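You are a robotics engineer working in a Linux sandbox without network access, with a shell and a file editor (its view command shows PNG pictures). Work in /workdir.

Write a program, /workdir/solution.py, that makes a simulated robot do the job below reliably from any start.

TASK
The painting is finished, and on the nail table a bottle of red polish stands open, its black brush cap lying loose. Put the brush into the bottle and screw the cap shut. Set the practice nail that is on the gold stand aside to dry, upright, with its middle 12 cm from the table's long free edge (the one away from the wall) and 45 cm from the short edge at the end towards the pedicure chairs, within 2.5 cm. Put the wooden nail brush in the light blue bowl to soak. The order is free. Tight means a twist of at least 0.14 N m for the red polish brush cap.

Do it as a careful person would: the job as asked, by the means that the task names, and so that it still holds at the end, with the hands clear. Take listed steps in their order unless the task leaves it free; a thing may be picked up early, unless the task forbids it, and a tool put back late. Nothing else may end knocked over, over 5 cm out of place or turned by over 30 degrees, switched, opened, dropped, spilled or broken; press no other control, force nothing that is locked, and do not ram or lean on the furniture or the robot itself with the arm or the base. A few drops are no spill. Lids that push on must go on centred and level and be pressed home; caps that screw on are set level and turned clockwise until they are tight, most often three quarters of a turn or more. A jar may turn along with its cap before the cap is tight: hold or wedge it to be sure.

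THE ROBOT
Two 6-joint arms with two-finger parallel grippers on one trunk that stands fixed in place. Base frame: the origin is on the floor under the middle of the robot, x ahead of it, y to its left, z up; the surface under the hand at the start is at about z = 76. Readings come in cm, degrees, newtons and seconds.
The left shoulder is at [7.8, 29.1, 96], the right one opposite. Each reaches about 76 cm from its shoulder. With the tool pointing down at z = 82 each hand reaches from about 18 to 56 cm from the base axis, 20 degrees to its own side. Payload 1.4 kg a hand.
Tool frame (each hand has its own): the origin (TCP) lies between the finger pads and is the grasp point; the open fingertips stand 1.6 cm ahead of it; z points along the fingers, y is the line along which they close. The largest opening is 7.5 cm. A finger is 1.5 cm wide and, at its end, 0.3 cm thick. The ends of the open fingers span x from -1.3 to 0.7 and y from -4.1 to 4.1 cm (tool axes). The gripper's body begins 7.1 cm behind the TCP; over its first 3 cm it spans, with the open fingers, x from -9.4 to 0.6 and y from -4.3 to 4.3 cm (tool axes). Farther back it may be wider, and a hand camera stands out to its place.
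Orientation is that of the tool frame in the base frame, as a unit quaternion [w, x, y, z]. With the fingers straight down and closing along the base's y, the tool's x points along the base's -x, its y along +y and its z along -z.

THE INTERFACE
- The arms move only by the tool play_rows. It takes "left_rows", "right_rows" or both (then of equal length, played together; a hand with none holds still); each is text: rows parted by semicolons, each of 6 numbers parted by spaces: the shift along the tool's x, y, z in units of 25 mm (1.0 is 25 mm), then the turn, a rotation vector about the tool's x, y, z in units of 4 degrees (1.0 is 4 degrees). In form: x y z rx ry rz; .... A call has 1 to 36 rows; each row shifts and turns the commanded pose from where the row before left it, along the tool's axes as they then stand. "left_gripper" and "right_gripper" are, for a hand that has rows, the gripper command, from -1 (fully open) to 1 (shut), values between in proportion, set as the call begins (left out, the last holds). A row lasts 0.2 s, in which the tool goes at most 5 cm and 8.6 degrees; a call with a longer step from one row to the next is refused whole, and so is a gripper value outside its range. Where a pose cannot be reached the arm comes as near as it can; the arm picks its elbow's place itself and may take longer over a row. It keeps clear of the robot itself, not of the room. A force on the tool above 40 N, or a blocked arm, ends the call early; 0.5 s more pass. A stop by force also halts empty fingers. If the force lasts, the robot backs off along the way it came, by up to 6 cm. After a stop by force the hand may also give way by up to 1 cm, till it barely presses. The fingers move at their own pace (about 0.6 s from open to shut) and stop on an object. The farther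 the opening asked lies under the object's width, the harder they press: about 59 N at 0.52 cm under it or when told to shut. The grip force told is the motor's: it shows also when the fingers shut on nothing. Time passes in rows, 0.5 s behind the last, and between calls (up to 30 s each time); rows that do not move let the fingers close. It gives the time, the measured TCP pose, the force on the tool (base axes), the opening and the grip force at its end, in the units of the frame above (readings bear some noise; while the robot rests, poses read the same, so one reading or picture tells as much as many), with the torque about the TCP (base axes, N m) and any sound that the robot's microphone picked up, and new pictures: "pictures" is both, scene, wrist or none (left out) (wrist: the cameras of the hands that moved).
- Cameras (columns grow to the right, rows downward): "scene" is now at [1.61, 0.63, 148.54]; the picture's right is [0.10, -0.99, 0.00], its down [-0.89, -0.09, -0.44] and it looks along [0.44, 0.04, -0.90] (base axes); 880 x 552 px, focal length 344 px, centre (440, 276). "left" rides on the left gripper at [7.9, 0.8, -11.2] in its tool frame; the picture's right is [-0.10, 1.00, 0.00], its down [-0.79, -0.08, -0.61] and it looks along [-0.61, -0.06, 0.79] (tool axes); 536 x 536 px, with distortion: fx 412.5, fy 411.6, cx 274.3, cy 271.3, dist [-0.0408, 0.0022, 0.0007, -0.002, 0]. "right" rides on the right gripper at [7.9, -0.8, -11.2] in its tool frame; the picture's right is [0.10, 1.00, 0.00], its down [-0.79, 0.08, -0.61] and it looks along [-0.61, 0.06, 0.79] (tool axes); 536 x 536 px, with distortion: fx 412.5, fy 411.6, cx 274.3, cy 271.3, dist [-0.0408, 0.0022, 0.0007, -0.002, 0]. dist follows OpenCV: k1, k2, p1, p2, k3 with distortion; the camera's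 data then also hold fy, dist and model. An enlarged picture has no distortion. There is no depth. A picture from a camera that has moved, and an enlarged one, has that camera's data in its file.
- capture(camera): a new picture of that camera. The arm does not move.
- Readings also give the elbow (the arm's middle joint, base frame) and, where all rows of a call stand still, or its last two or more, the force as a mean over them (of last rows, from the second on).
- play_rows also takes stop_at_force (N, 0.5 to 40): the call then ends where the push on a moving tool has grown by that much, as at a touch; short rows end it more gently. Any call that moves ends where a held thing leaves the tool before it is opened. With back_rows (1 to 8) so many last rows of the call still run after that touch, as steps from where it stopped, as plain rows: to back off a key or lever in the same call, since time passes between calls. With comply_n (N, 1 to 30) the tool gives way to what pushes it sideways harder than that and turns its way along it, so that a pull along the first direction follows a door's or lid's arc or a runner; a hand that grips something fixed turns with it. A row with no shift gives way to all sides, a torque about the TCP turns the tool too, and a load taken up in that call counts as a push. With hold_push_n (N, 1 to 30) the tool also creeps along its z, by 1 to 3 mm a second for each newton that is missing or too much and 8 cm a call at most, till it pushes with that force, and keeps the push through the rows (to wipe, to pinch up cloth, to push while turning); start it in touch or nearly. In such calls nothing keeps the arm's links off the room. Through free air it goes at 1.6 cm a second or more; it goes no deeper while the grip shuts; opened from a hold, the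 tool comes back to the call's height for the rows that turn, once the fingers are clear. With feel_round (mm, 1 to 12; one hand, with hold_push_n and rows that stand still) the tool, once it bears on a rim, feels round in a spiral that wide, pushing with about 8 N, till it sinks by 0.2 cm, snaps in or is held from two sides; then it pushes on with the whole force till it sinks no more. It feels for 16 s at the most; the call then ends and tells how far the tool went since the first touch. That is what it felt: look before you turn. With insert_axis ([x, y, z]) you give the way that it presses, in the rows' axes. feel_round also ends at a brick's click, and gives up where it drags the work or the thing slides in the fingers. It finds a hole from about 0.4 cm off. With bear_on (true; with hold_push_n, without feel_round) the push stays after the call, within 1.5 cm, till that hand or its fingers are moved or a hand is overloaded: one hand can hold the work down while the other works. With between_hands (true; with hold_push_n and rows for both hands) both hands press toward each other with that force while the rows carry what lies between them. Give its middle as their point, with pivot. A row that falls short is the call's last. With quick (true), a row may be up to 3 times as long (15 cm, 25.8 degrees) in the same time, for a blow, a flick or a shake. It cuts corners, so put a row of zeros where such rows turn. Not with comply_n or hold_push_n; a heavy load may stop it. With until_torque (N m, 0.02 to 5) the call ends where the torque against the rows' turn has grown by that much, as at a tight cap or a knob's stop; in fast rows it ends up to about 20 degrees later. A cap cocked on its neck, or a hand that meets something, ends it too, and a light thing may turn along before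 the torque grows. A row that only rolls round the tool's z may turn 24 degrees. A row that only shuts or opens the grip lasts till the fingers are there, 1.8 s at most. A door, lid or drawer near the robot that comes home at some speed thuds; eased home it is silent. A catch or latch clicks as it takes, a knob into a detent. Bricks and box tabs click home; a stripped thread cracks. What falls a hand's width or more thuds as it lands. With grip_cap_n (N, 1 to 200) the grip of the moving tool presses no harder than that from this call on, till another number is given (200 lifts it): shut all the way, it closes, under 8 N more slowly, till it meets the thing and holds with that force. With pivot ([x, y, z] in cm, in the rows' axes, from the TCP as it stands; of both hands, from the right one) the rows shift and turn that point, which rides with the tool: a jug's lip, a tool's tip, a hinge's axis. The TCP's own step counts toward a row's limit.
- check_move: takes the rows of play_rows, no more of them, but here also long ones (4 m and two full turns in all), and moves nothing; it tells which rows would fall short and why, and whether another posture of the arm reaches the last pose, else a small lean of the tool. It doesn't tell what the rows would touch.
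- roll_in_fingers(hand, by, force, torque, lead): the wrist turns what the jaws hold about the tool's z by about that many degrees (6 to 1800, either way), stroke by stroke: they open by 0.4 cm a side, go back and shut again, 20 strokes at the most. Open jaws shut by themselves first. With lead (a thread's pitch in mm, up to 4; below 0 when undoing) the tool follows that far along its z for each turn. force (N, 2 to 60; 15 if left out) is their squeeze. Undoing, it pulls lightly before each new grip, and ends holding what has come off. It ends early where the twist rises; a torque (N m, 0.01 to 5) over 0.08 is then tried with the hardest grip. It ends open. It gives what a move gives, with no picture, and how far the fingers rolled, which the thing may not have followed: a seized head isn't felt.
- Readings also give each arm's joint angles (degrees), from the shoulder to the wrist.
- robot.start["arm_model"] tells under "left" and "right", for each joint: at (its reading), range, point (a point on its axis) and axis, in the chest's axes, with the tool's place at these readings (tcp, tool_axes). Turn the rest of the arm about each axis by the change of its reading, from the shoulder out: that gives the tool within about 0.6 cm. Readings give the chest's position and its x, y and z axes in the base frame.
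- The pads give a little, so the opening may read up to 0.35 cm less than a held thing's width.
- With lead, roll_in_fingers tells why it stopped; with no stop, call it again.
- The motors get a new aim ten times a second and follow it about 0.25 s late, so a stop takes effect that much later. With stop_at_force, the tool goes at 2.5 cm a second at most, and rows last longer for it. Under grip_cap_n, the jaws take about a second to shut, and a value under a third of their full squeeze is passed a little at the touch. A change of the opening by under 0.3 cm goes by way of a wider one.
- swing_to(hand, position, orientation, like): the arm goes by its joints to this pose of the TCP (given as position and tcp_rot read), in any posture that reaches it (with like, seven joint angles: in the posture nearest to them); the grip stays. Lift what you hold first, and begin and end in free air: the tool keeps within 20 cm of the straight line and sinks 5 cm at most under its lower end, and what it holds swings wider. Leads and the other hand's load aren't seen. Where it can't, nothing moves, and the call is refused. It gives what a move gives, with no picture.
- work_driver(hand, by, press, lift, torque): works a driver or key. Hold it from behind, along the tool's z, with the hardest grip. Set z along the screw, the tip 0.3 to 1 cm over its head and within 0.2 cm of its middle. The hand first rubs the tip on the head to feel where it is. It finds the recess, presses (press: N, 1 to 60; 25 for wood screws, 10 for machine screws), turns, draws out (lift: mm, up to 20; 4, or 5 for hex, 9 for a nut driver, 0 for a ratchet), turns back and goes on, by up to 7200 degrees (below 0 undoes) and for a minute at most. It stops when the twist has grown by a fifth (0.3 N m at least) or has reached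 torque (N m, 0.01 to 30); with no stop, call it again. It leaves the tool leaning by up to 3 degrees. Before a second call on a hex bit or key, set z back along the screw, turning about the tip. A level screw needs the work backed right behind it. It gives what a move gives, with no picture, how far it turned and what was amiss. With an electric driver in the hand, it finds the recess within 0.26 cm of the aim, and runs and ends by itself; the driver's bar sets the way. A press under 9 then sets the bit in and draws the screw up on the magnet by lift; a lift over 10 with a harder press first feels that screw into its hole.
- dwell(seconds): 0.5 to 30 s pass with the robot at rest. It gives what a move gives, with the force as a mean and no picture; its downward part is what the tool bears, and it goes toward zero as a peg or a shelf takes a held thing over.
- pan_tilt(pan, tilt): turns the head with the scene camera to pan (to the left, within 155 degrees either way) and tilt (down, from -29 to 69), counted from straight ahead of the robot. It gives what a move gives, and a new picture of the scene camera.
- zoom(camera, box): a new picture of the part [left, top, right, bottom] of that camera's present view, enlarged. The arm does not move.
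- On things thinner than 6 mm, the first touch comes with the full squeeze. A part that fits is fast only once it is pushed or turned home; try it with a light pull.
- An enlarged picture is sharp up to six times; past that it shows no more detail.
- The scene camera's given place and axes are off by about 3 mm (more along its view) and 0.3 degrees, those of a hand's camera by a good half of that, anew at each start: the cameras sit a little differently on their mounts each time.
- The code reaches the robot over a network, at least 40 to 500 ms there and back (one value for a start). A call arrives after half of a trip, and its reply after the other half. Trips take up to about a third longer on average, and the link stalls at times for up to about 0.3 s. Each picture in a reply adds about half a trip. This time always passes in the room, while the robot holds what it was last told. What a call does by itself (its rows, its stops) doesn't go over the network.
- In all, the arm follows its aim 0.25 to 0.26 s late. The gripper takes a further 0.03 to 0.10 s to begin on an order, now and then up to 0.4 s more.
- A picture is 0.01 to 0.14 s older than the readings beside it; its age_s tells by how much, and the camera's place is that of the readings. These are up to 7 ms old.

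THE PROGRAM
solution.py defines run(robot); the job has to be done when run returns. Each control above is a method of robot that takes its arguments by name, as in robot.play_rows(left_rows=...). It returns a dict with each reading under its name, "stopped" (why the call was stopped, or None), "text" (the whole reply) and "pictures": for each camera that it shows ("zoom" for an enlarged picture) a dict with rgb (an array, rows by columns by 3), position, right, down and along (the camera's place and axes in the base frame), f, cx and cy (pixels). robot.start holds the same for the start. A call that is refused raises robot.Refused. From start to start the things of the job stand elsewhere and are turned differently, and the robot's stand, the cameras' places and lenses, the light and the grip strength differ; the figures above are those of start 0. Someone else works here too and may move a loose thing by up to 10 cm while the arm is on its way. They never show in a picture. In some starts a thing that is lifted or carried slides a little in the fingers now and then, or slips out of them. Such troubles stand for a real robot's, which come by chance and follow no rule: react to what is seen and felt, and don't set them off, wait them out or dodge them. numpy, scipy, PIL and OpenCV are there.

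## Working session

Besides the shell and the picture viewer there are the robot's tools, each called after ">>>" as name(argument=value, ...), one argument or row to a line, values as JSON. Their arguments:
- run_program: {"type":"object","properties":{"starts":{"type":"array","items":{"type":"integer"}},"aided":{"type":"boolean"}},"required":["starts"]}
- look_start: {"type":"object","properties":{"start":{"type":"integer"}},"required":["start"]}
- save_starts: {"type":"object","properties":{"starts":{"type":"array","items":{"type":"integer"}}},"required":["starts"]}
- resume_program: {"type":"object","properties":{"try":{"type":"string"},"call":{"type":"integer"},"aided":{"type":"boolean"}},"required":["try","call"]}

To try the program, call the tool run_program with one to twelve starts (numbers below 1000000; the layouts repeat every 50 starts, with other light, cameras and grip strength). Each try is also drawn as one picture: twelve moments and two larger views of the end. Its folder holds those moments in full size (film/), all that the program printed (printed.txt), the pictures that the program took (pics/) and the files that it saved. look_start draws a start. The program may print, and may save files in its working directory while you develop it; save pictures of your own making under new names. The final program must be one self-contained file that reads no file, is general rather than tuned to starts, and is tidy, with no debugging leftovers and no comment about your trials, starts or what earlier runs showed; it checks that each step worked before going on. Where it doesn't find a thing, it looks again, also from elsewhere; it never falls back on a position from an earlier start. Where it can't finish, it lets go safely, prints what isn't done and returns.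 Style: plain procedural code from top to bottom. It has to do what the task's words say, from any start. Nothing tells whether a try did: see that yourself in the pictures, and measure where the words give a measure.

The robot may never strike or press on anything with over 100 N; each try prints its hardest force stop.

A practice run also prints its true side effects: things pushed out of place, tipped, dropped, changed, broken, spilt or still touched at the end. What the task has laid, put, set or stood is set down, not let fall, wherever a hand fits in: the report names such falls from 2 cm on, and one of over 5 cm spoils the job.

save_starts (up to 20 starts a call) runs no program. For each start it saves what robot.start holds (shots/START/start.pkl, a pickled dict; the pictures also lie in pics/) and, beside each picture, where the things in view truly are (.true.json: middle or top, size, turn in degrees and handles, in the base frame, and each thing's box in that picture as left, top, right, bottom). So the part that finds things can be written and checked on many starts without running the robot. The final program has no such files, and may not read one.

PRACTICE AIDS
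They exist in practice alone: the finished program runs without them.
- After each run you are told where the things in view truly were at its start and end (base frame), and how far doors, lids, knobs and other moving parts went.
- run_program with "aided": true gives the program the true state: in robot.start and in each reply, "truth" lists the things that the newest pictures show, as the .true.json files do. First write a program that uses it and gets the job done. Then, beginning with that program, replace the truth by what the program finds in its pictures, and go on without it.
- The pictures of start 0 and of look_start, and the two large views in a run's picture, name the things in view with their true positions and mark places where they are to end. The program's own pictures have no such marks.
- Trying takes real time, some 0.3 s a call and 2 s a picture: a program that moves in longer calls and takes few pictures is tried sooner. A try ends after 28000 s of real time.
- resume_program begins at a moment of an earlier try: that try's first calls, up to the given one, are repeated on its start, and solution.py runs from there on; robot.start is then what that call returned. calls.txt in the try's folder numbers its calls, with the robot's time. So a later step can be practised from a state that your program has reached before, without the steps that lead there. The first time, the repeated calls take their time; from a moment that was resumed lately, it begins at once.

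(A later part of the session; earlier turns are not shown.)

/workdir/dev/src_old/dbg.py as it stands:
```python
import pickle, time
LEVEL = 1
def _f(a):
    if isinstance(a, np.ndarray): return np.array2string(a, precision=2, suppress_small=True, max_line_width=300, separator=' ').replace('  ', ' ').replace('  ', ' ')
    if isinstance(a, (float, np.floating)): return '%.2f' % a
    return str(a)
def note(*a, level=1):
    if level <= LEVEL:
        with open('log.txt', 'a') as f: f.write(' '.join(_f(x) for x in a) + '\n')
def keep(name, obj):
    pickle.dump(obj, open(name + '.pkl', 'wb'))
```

View /workdir/pics/a.png

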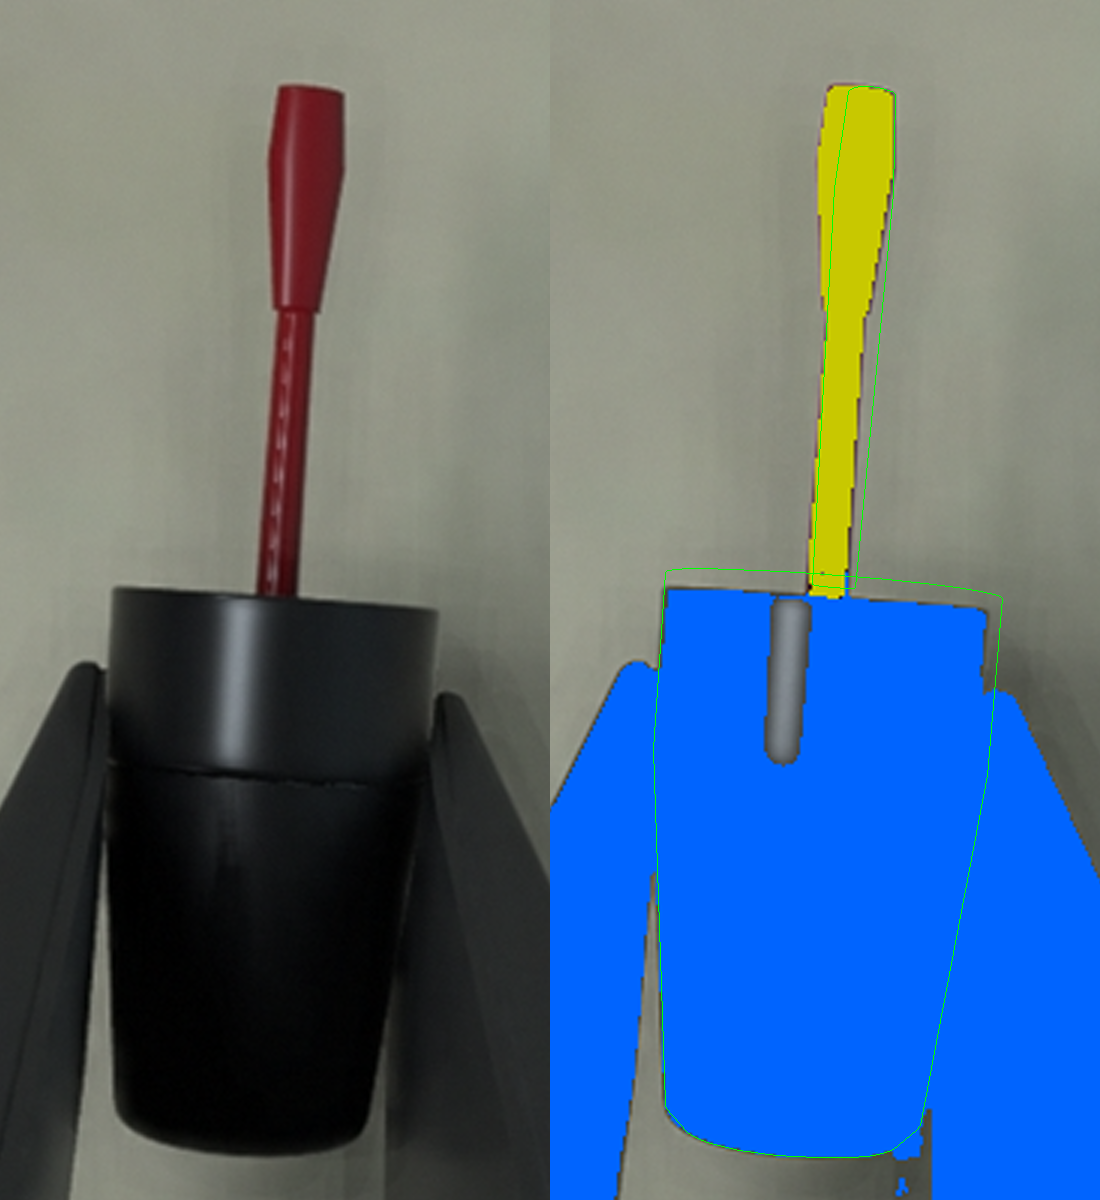

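```bash
cd /workdir && ls . src dev runs && wc -l src/*.py && cat dev/mk.sh && cat src/a_head.py
```

```text
.:
__pycache__
dev
pics
runs
shots
solution.py
src
start0

dev:
calres.pkl
e1.py
e2.py
e3.py
e4.py
e5.py
e6.py
exp_common.py
lib0.py
lib1.py
load.py
mk.sh
mont.py
raw.py
src_old
survey_prog.py
t_map.py
t_see.py
t_two.py
tab.py
tab.txt
tab2.py

runs:
002_start1
004_start0
005_start0
006_start0
007_start1
007_start11
007_start19
007_start2
008_start0
008_start3
008_start4
008_start5
009_start28
010_start10
010_start13
010_start20
010_start21
010_start33
010_start34
010_start39
010_start9
011_start28
012_start28
013_start28
014_start28
015_start28
016_start28
017_start28
018_start28
019_start28
020_start28
021_start28
022_start28
023_start28
024_start28

src:
a_head.py
b_hand.py
c_see.py
d_map.py
dbg.py
e_plan.py
f_survey.py
g_work.py
z_run.py
  229 src/a_head.py
  212 src/b_hand.py
  260 src/c_see.py
   86 src/d_map.py
   33 src/dbg.py
  133 src/e_plan.py
  165 src/f_survey.py
  288 src/g_work.py
   44 src/z_run.py
 1450 total
#!/bin/bash
# mk.sh [experiment.py] : all sources + debug helpers (+ an experiment's run)
cd /workdir; cat src/a_head.py src/dbg.py $(ls src/[b-z]_*.py) "$@" > solution.py; python3 -m py_compile solution.py
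"""Close the red polish, set the gold nail stand aside and put the nail brush to soak."""
import cv2
import numpy as np
from scipy import ndimage
from scipy.optimize import least_squares
from scipy.spatial.transform import Rotation

# Lengths are in cm and angles in degrees, in the base frame unless said otherwise.
TABLE_Z, TOP_THICKNESS = 76.0, 2.5
UP = np.array([0.0, 0.0, 1.0])
SIDE = {"left": 1, "right": -1}

JOINT_LOW = np.array([-148.0, -88, 2, -88, 2, -118])
JOINT_HIGH = np.array([173.0, 118, 175, 88, 178, 118])
JOINT_STICK = np.array([0.13, 0.55, 0.45, 0.28, 0.28, 0.25])  # how far friction holds a joint back
JOINT_SPRING = np.radians([80.0, 80, 80, 10, 10, 10])  # N m for each degree that a joint is off its aim
UPPER_ARM, FOREARM, FOREARM_BEND, WRIST, HAND, CRANK = 26.4, 25.22, 13.76, 7.4, 16.64, 4.41


# ---------------------------------------------------------------- geometry

def unit(v):
    return v / np.linalg.norm(v, axis=-1, keepdims=True)


def turn(vector):
    """Rotation matrix of a rotation vector."""
    return Rotation.from_rotvec(np.radians(vector)).as_matrix()


def turn_between(first, second):
    """Rotation vector, in the first pose's axes, that leads to the second pose."""
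    return np.degrees(Rotation.from_matrix(first[:3, :3].T @ second[:3, :3]).as_rotvec())


def heading(angle):
    a = np.radians(angle)
    return np.stack([np.cos(a), np.sin(a), np.zeros_like(a)], -1)


def bearing(v):
    return np.degrees(np.arctan2(v[..., 1], v[..., 0]))


def wrap(angle):
    return (angle + 180) % 360 - 180


def pose_at(position, axes):
    """Poses are 4 by 4 matrices; most of what follows takes whole stacks of them."""
    pose = np.zeros(np.broadcast_shapes(np.shape(position)[:-1], np.shape(axes)[:-2]) + (4, 4))
    pose[..., :3, :3], pose[..., :3, 3], pose[..., 3, 3] = axes, position, 1
    return pose


def origin(pose):
    return pose[..., :3, 3]


def shifted(pose, shift):
    return pose_at(origin(pose) + shift, pose[..., :3, :3])


def raised(pose, height):
    return shifted(pose, np.multiply.outer(height, UP))


def spun(pose, angles):
    """The pose turned about the vertical through its origin."""
    return pose_at(origin(pose), turn(np.multiply.outer(angles, UP)) @ pose[..., :3, :3])


def nudged(pose, error):
    """The pose shifted by an error's first three numbers and turned by its last three."""
    return pose_at(origin(pose) + error[..., :3], turn(error[..., 3:]) @ pose[..., :3, :3])


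def placed(points, pose):
    return points @ np.swapaxes(pose[..., :3, :3], -1, -2) + origin(pose)[..., None, :]


def distance(first, second):
    """Distance along the table."""
    return np.linalg.norm(first[..., :2] - second[..., :2], axis=-1)


# ---------------------------------------------------------------- the arms' build

def tool_axes(yaw, lean, roll=0.0):
    """Fingers down with the camera behind, then leant to point towards yaw and rolled sideways."""
    yaw, lean, roll = np.broadcast_arrays(yaw, lean, roll)
    angles = np.stack([yaw, roll, 180 - lean], -1).astype(float)
    return Rotation.from_euler("ZXY", angles, degrees=True).as_matrix()


def shoulder(hand):
    return np.array([6.0, 30.0 * SIDE[hand], 96.0])


def forward(hand, joints):
    """The tool's pose, and a point and the axis of each joint, as the motors read them."""
    side, q = SIDE[hand], np.radians(joints).T[..., None]
    out, across = heading(-side * joints[..., 0]), heading(90 - side * joints[..., 0])
    pitches = [q[1], q[1] + q[2] - np.radians(FOREARM_BEND), q[1:4].sum(0), q[1:4].sum(0) + np.pi / 2]
    upper, fore, link, back = [np.sin(a) * out + np.cos(a) * UP for a in pitches]
    links = np.stack([0 * out, 2 * out, UPPER_ARM * upper, FOREARM * fore, WRIST * link, 0 * out], -2)
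    points = shoulder(hand) + np.cumsum(links, -2)
    z = np.sin(q[4]) * link - side * np.cos(q[4]) * across
    x = np.cos(q[5]) * back - side * np.sin(q[5]) * np.cross(z, back)
    hinges = np.stack([0 * out - side * UP, across, across, across, -side * back, -side * z], -2)
    return pose_at(points[..., 5, :] + HAND * z + CRANK * x, np.stack([x, np.cross(z, x), z], -1)), points, hinges


def inverse(hand, pose):
    """Joint angles for a pose of the tool, and how many degrees the tightest joint has to spare."""
    side, x, z = SIDE[hand], pose[..., :3, 0], pose[..., :3, 2]
    wrist = origin(pose) - HAND * z - CRANK * x - shoulder(hand)
    azimuth = bearing(wrist)
    out = heading(azimuth)
    pitch = np.arctan2((z * out).sum(-1), z[..., 2]) % (2 * np.pi)
    sway = np.arcsin(np.clip((z * heading(azimuth + 90)).sum(-1), -1, 1))
    ahead = np.hypot(wrist[..., 0], wrist[..., 1]) - 2 - WRIST * np.sin(pitch)
    above = wrist[..., 2] - WRIST * np.cos(pitch)
    a, b = UPPER_ARM, FOREARM
    slack = a + b - np.hypot(ahead, above)
    span = a + b - np.maximum(slack, 0.2)
    lift = np.arctan2(ahead, above) - np.arccos(np.clip((a * a + span ** 2 - b * b) / (2 * a * span), -1, 1))
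    elbow = np.arccos(np.clip((span ** 2 - a * a - b * b) / (2 * a * b), -1, 1)) + np.radians(FOREARM_BEND)
    back = np.cos(pitch)[..., None] * out - np.sin(pitch)[..., None] * UP
    spin = np.arctan2((np.cross(back, x) * z).sum(-1), (back * x).sum(-1))
    joints = np.degrees(np.stack([-side * np.radians(azimuth), lift, elbow, pitch - lift - elbow,
                                  np.pi / 2 + side * sway, -side * spin], -1))
    return joints, np.minimum(np.minimum(joints - JOINT_LOW, JOINT_HIGH - joints).min(-1), 5 * slack)


# ---------------------------------------------------------------- pictures

def camera_axes(picture):
    return np.stack([picture["right"], picture["down"], picture["along"]], 1)


def project(picture, points):
    local = (np.asarray(points, float) - picture["position"]) @ camera_axes(picture)
    depth = np.maximum(local[..., 2], 1e-3)
    x, y = np.clip(local[..., 0] / depth, -9, 9), np.clip(local[..., 1] / depth, -9, 9)
    if "dist" in picture:
        k1, k2, p1, p2 = picture["dist"][:4]
        r = np.minimum(x * x + y * y, 2)
        gain = 1 + k1 * r + k2 * r * r
        x, y = (x * gain + 2 * p1 * x * y + p2 * (r + 2 * x * x),
                y * gain + 2 * p2 * x * y + p1 * (r + 2 * y * y))
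    return np.stack([picture["cx"] + picture["f"] * x, picture["cy"] + picture.get("fy", picture["f"]) * y], -1)


def sight_lines(picture, pixels):
    lens = np.array([[picture["f"], 0, picture["cx"]], [0, picture.get("fy", picture["f"]), picture["cy"]], [0, 0, 1]])
    flat = cv2.undistortPoints(np.asarray(pixels, float).reshape(-1, 1, 2), lens,
                               np.asarray(picture.get("dist", np.zeros(5)), float)).reshape(-1, 2)
    return unit(np.c_[flat, np.ones(len(flat))] @ camera_axes(picture).T)


def on_table(picture, pixels, height=0.0):
    """Where the pixels' sight lines meet the level at this height over the table."""
    lines = sight_lines(picture, pixels)
    reach = (picture["position"][2] - TABLE_Z - height) / np.maximum(-lines[:, 2], 0.05)
    return picture["position"] + lines * reach[:, None]


def in_frame(picture, pixels, border=1):
    rows, columns = picture["rgb"].shape[:2]
    return ((pixels > border) & (pixels < np.array([columns, rows]) - 1 - border)).all(-1)


def grid_points(corner, shape, scale):
    rows, columns = np.indices(shape) / scale
    return np.stack([corner[0] + rows, corner[1] + columns, np.full(shape, TABLE_Z)], -1)


def top_view(picture, corner, shape, scale):
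    """The picture laid onto the table's level (rows along x, columns along y), and where it covers it."""
    pixels = project(picture, grid_points(corner, shape, scale)).astype(np.float32)
    seen = in_frame(picture, pixels)
    return cv2.remap(picture["rgb"], pixels, None, cv2.INTER_LINEAR) * seen[..., None], seen


def find_spots(picture, farthest):
    """Spots of polish on the table: x, y, size and two colour ratios of each."""
    rows, columns = picture["rgb"].shape[:2]
    lines = sight_lines(picture, [[u, v] for u in np.linspace(0, columns, 5) for v in np.linspace(0, rows, 5)])
    reach = np.minimum((picture["position"][2] - TABLE_Z) / np.maximum(-lines[:, 2], 0.3), farthest)
    cover = (picture["position"] + lines * reach[:, None])[:, :2]
    corner, scale, half = cover.min(0), 10, 11
    view, _ = top_view(picture, corner, tuple((np.ptp(cover, axis=0) * scale).astype(int) + 1), scale)
    ground = cv2.medianBlur(view, 27).astype(np.float32) + 2
    ratio = (cv2.GaussianBlur(view.astype(np.float32), (0, 0), 0.8) + 2) / ground
    count, labels, stats, middles = cv2.connectedComponentsWithStats((ratio[..., 1] < 0.88).astype(np.uint8))
    offsets = np.mgrid[-half:half + 1, -half:half + 1] / scale
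    radii = np.hypot(*offsets)
    spots = []
    for label in range(1, count):
        radius = np.sqrt(stats[label, 4] / np.pi) / scale
        column, row = np.round(middles[label]).astype(int)
        window = np.s_[max(row - half, 0):row + half + 1, max(column - half, 0):column + half + 1]
        own = labels[window] == label
        if not 0.13 < radius < 0.7 or own.shape != radii.shape or own.sum() < 5 or ground[row, column, 1] < 50:
            continue
        dark = 1 - ratio[window][..., 1]
        rim = ratio[window][(radii > radius + 0.2) & (radii < radius + 0.45)]
        weight = np.maximum(dark - 0.3 * dark[own].max(), 1e-6) * own
        weight /= weight.sum()
        colour = 1 - (ratio[window] * weight[..., None]).sum((0, 1))
        narrow, wide = np.linalg.eigvalsh(np.cov(offsets[:, own], aweights=weight[own]))
        if dark[own].max() > 0.18 and wide < 3 * narrow and colour[1] - colour[0] > 0.06 \
                and np.percentile(abs(rim - 1), 95) < 0.12:
            place = corner + np.array([row, column]) / scale + (offsets * weight).sum((1, 2))
            size = np.sqrt(max(dark[radii < radius + 0.2].sum(), 1)) / scale
            spots.append([*place, size, colour[0] / colour[1], colour[2] / colour[1]])
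    return np.array(spots).reshape(-1, 5)


def enlarge(world, camera, picture, point, times):
    """An enlarged picture round a point; the picture tells how that camera stands now."""
    size = np.array(picture["rgb"].shape[1::-1], float)
    half = size / times / 2
    middle = np.clip(project(picture, point), half, size - half)
    box = [int(round(v)) for v in np.r_[middle - half, middle + half]]
    return world["robot"].zoom(camera=camera, box=box)["pictures"]["zoom"]
```

```bash
cd /workdir && cat src/b_hand.py src/dbg.py src/z_run.py
```

```text
# ---------------------------------------------------------------- where the hands truly are

def read_joints(world, hand):
    return np.delete(np.array(world["reply"][hand + "_joint angles"], float), 2)


def read_pose(world, hand):
    w, x, y, z = world["reply"][hand + "_tcp_rot"]
    return pose_at(world["reply"][hand + "_position"], Rotation.from_quat([x, y, z, w]).as_matrix())


def opening(world, hand):
    return world["reply"][hand + "_grip_width"]


def error_basis(hand, joints):
    """Shift and turn of the tool for a typical amount of each fault that an arm may have.

    The first six faults stand for whatever holds only near the present posture."""
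    pose, points, hinges = forward(hand, joints)
    tcp, z = origin(pose)[..., None, :], pose[..., :3, 2]
    point, hinge = np.moveaxis(points, -2, 0), np.moveaxis(hinges, -2, 0)
    base = np.broadcast_to(np.eye(3), pose[..., :3, :3].shape)

    def about(axes, pivots):
        return np.concatenate([np.radians(np.cross(axes, tcp - pivots)), axes], -1)

    def mount(axes, pivot, shift, twist):
        return np.concatenate([shift * np.concatenate([axes, 0 * axes], -1), twist * about(axes, pivot[..., None, :])], -2)

    weights = [(1, 15, (point[1] + point[2]) / 2), (2, 10, (point[2] + point[3]) / 2), (2, 5, point[3]),
               (3, 4.5, point[4]), (4, 7, point[4] + 7 * z)]
    torque = sum(newtons / 100 * (np.arange(6) <= link) * (np.cross(UP, at[..., None, :] - points) * hinges).sum(-1)
                 for link, newtons, at in weights)
    by_joint = about(hinges, points)
    return np.swapaxes(np.concatenate([
        mount(base, origin(pose), 0.1, 0.15),
        by_joint * 0.7,
        (by_joint * (torque * [0, 0.1, 0.1, 0.5, 0.5, 0])[..., None])[..., 1:5, :],
        (by_joint * 0.15 * np.tanh(torque / 0.05)[..., None])[..., 3:5, :],
        mount(np.stack([hinge[4], np.cross(z, hinge[4]), z], -2), point[4] + HAND * z, 0.4, 3.0),
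        mount(np.stack([hinge[4], hinge[3], np.cross(hinge[4], hinge[3])], -2), point[4], 0.8, 2.0),
        mount(np.swapaxes(pose[..., :3, :3], -1, -2), origin(pose), 0.2, 0.3),
        mount(base, np.array([45, 0, TABLE_Z]), 0.5, 0.3)], -2), -1, -2)


def pose_error(world, hand, joints):
    return error_basis(hand, joints) @ world[hand]["faults"]


def true_pose(world, hand):
    return nudged(read_pose(world, hand), pose_error(world, hand, read_joints(world, hand)))


def joints_for(world, hand, pose):
    """The joint readings at which the tool truly has this pose, and what the joints have to spare."""
    joints, spare = inverse(hand, pose)
    for _ in range(2):
        joints, spare = inverse(hand, nudged(pose, -pose_error(world, hand, joints)))
    return joints, spare


def displaced(picture, read, error):
    """A hand camera's picture, taken at this read pose, with its place corrected by the tool's error."""
    camera = nudged(read, error) @ np.linalg.inv(read) @ pose_at(picture["position"], camera_axes(picture))
    return {**picture, **dict(zip(("right", "down", "along", "position"), camera[:3].T))}


def match_spots(spots, slopes, spread, known):
    """The likeliest pairing of spots in a picture with the known ones, and its log-likelihood."""
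    unlike = (np.log(spots[:, None, 2] / known[None, :, 2]) / 0.2) ** 2 \
        + (((spots[:, None, 3:] - known[None, :, 3:]) / 0.15) ** 2).sum(-1)

    def rate(shift, doubt):
        blur = slopes @ doubt @ slopes.transpose(0, 2, 1) + np.eye(2) * 0.12 ** 2
        gap = known[None, :, :2] - (spots[:, :2] + slopes @ shift)[:, None]
        far = np.einsum("nmi,nij,nmj->nm", gap, np.linalg.inv(blur), gap)
        return 4.4 - 0.5 * (far + unlike + np.log(np.linalg.det(blur))[:, None]), blur, gap

    first = rate(np.zeros(6), spread)[0]
    best = (0.0, [], np.zeros(6))
    for seed in np.argsort(-first.ravel())[:20]:
        shift, doubt, pairs, total = np.zeros(6), spread, [], 0.0
        while True:
            gain, blur, gap = rate(shift, doubt)
            for i, j in pairs:
                gain[i], gain[:, j] = -1, -1
            i, j = np.unravel_index(gain.argmax() if pairs else seed, gain.shape)
            if gain[i, j] < (0 if pairs else -12):
                break
            blend = doubt @ slopes[i].T @ np.linalg.inv(blur[i])
            shift, doubt = shift + blend @ gap[i, j], doubt - blend @ slopes[i] @ doubt
            pairs, total = pairs + [(i, j)], total + gain[i, j]
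        if total > best[0]:
            best = (total, pairs, shift)
    return best


def hand_look(world, hand):
    """Take a picture with a hand's camera and learn the arm's faults from the spots in it."""
    arm = world[hand]
    picture = world["robot"].capture(camera=hand)["pictures"][hand]
    read = read_pose(world, hand)
    basis = error_basis(hand, read_joints(world, hand))
    error, spread = basis @ arm["faults"], basis @ arm["doubt"] @ basis.T
    guess = displaced(picture, read, error)
    spots = find_spots(guess, 55)
    if len(spots) < 2 or len(world["spots"]) < 2:
        return {**guess, "spots": 0}
    pixels = project(guess, np.c_[spots[:, :2], np.full(len(spots), TABLE_Z)])

    def places(shift):
        return on_table(displaced(picture, read, error + shift), pixels)[:, :2]

    slopes = np.stack([(places(0.1 * step) - spots[:, :2]) / 0.1 for step in np.eye(6)], -1)
    likelihood, pairs, shift = match_spots(spots, slopes, 2 * spread, world["spots"])
    if likelihood < 8:
        return {**guess, "spots": 0}
    seen, known = np.array(pairs).T
    stiffness = np.linalg.inv(spread)
    root = np.linalg.cholesky(stiffness).T
    fit = least_squares(lambda s: np.r_[(places(s)[seen] - world["spots"][known, :2]).ravel() / 0.04, root @ s],
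                        shift, loss="soft_l1", f_scale=2)
    blend = arm["doubt"] @ basis.T @ stiffness
    left = np.linalg.inv(fit.jac[:-6].T @ fit.jac[:-6] + stiffness)
    arm["faults"] = arm["faults"] + blend @ fit.x
    arm["doubt"] = arm["doubt"] - blend @ (spread - left) @ blend.T
    note("look", hand, len(spots), len(pairs), likelihood, fit.x, error + fit.x)  # DEBUG
    return {**displaced(picture, read, error + fit.x), "spots": len(pairs)}


# ---------------------------------------------------------------- moving

def take_reply(world, hand, reply):
    """Keep a reply's readings; what was learnt for the last posture fades as the arm leaves it."""
    arm, before = world[hand], read_joints(world, hand)
    world["reply"] = reply
    keep = np.ones(len(arm["faults"]))
    keep[:6] = 0.95 * np.exp(-abs(read_joints(world, hand) - before).max() / 40)
    arm["faults"] = keep * arm["faults"]
    arm["doubt"] = arm["doubt"] * np.outer(keep, keep) + np.diag(1 - keep ** 2)


def play(world, hand, aims, **options):
    """Send the motors through these joint angles."""
    arm = world[hand]
    poses = forward(hand, np.vstack([arm["aim"], aims]))[0]
    rows = []
    for start, end in zip(poses, poses[1:]):
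        shift, twist = origin(end) - origin(start), turn_between(start, end)
        parts = int(max(np.linalg.norm(shift) / 4.8, np.linalg.norm(twist) / 8.3)) + 1
        for part in range(parts):
            row = np.r_[shift @ start[:3, :3] @ turn(twist * part / parts) / 2.5, twist / 4] / parts
            rows.append(" ".join("%.5f" % value for value in row))
    for first in range(0, len(rows), 36):
        reply = world["robot"].play_rows(**{hand + "_rows": ";".join(rows[first:first + 36])}, **options)
        take_reply(world, hand, reply)
        if reply["stopped"] or "out of reach" in reply["text"]:
            note("STOP", hand, reply["stopped"], [l for l in reply["text"].split("\n") if "reach" in l], read_joints(world, hand))  # DEBUG
            arm["aim"], arm["drag"] = read_joints(world, hand), np.zeros(6)
            raise RuntimeError("the %s arm stopped short (%s)" % (hand, reply["stopped"] or "out of reach"))
    arm["aim"] = np.array(aims[-1])


def drive(world, hand, path, touching=False):
    """Lead the joints along a path of readings, aiming ahead by what friction and weight hold them back.

    Both are learnt from where the joints come to rest, unless the tool may be touching something."""
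    arm, joints = world[hand], read_joints(world, hand)
    aims = []
    for goal in np.clip(path, JOINT_LOW + 1, JOINT_HIGH - 1):
        arm["drag"] = np.clip(arm["drag"] + (goal - joints) / 0.1, -1, 1)
        aims.append(np.clip(goal + arm["sag"] + arm["stick"] * arm["drag"], JOINT_LOW + 0.3, JOINT_HIGH - 0.3))
        joints = goal
    play(world, hand, aims)
    short = joints - read_joints(world, hand)
    note("   drive", hand, arm["drag"], short, arm["sag"], arm["stick"], level=3)  # DEBUG
    trace(world, hand, touching, path)  # DEBUG
    if not touching:
        short = np.clip(short, -0.7, 0.7)
        arm["sag"] = np.clip(arm["sag"] + 0.6 * short, -1.5, 1.5)
        arm["stick"] = np.clip(arm["stick"] + 0.3 * short * arm["drag"], 0.2 * JOINT_STICK, 2 * JOINT_STICK)


def line(start, end, step):
    """Poses along the straight way between two poses, step cm or twice as many degrees apart."""
    shift, twist = origin(end) - origin(start), turn_between(start, end)
    count = int(max(np.linalg.norm(shift), np.linalg.norm(twist) / 2) / step) + 1
    shares = np.arange(1, count + 1)[:, None] / count
    return pose_at(origin(start) + shares * shift, start[:3, :3] @ turn(shares * twist))


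def move(world, hand, pose, step=1.5, touching=False):
    """Go straight to a pose; gives by how much the tool ends off it."""
    drive(world, hand, joints_for(world, hand, line(true_pose(world, hand), pose, step))[0], touching)
    note("  move", hand, origin(pose), origin(true_pose(world, hand)) - origin(pose), level=2)  # DEBUG
    return origin(true_pose(world, hand)) - origin(pose)


def settle(world, hand, pose, within=0.15):
    """Go to a pose in free air, and correct the tool until it truly stands there."""
    for _ in range(4):
        if np.linalg.norm(move(world, hand, pose)) < within:
            break


def set_fingers(world, hand, width, force=200):
    command = float(np.clip(1 - 2 * width / 7.5, -1, 1))
    play(world, hand, [world[hand]["aim"]] * 4, grip_cap_n=force, **{hand + "_gripper": command})
    return opening(world, hand)


import pickle, time
LEVEL = 1
MOST_TRIES = 5
def _f(a):
    if isinstance(a, np.ndarray): return np.array2string(a, precision=2, suppress_small=True, max_line_width=300, separator=' ').replace('  ', ' ').replace('  ', ' ').replace('[ ', '[').replace(' ]', ']')
    if isinstance(a, (float, np.floating)): return '%.2f' % a
    return str(a)
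def note(*a, level=1):
    with open('log.txt' if level <= LEVEL else 'more.txt', 'a') as f: f.write(' '.join(_f(x) for x in a) + '\n')
    if level <= LEVEL: note(*a, level=9)
def _slim(o):
    if isinstance(o, dict): return {k: _slim(v) for k, v in o.items() if k != 'robot' and not (isinstance(v, np.ndarray) and v.dtype == np.float32 and v.ndim == 2)}
    if isinstance(o, tuple): return tuple(_slim(v) for v in o)
    if isinstance(o, np.ndarray) and o.dtype == np.float32: return o.astype(np.float16)
    return o
def keep(name, obj):
    pickle.dump(_slim(obj), open(name + '.pkl', 'wb'))
def trace(world, hand, touching, path):
    with open('trace.txt', 'a') as f: f.write(' '.join('%.3f' % v for v in [SIDE[hand], touching, bool(world[hand].get('load')), abs(path[-1] - path[0]).max(), *read_joints(world, hand), *world[hand]['aim'], *world[hand]['drag']]) + '\n')
def save_world(world):
    keep('world%03d' % world['reply']['time_s'], world)
NM={'bottle':'red polish','cap':'red polish brush cap','stand':'practice nail on the gold stand','brush':'nail brush','bowl':'soak bowl'}
def truth_of(world, hand, *names):
    if 'truth' not in world['robot'].start: return None
    t = {x['name']: x for x in world['robot'].capture(camera=hand).get('truth', [])}
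    return [(*t[NM[n]]['centre'], t[NM[n]]['yaw'], t[NM[n]]['tilt']) if NM[n] in t else None for n in names]
def state(world, h, tag, start):
    r = world['reply']; p = true_pose(world, h); o = truth_of(world, h, 'bottle', 'cap')
    rel = wrap(o[1][3] - o[0][3]) if o and None not in o else None
    tilt = np.degrees((p[:3, :3] @ start[:3, :3].T)[:2, 2])
    note(' ', tag, origin(p) - origin(start), tilt.round(1), np.array(r[h + '_contact_force']), r[h + '_ft_torque'][2], 'w', r[h + '_grip_width'], o and o[0], o and o[1] and o[1][2], 'rel', rel)


# ---------------------------------------------------------------- the whole job

JOBS = {
    "screwing the red polish shut": (polish_shut, shut_polish),
    "putting the nail brush in the bowl": (brush_soaks, soak_brush),
    "setting the practice nail aside": (nail_dries, dry_nail),
}


def new_world(robot):
    world = {"robot": robot, "reply": robot.start, "spots": np.zeros((0, 5)), "tints": {}, "table": None,
             "things": {}, "clutter": np.zeros(MAP_SHAPE), "tight": False}
    for hand in SIDE:
        joints = read_joints(world, hand)
        count = error_basis(hand, joints).shape[1]
        world[hand] = {"aim": joints, "drag": np.zeros(6), "sag": np.zeros(6), "stick": JOINT_STICK,
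                       "faults": np.zeros(count), "doubt": np.eye(count), "load": None}
    return world


def run(robot):
    world = new_world(robot)
    tries = dict.fromkeys(JOBS, 0)
    undone = list(JOBS)
    for _ in range(30):
        try:
            let_go(world)
            if world["table"] is None:
                find_table(world)
            survey(world)
            for hand in SIDE:
                if not world[hand]["faults"].any():
                    look_from_hand(world, hand)
            save_world(world)  # DEBUG
            undone = [job for job, (done, _) in JOBS.items() if not done(world)]
            job = next((job for job in undone if tries[job] < MOST_TRIES), None)
            if job is None:
                break
            tries[job] += 1
            JOBS[job][1](world)
        except (RuntimeError, robot.Refused) as setback:
            print("Setback: %s." % setback)
            note("SETBACK", world["reply"]["time_s"], setback)  # DEBUG
    print("Not done: %s." % "; ".join(undone) if undone else "All three jobs are done.")
```

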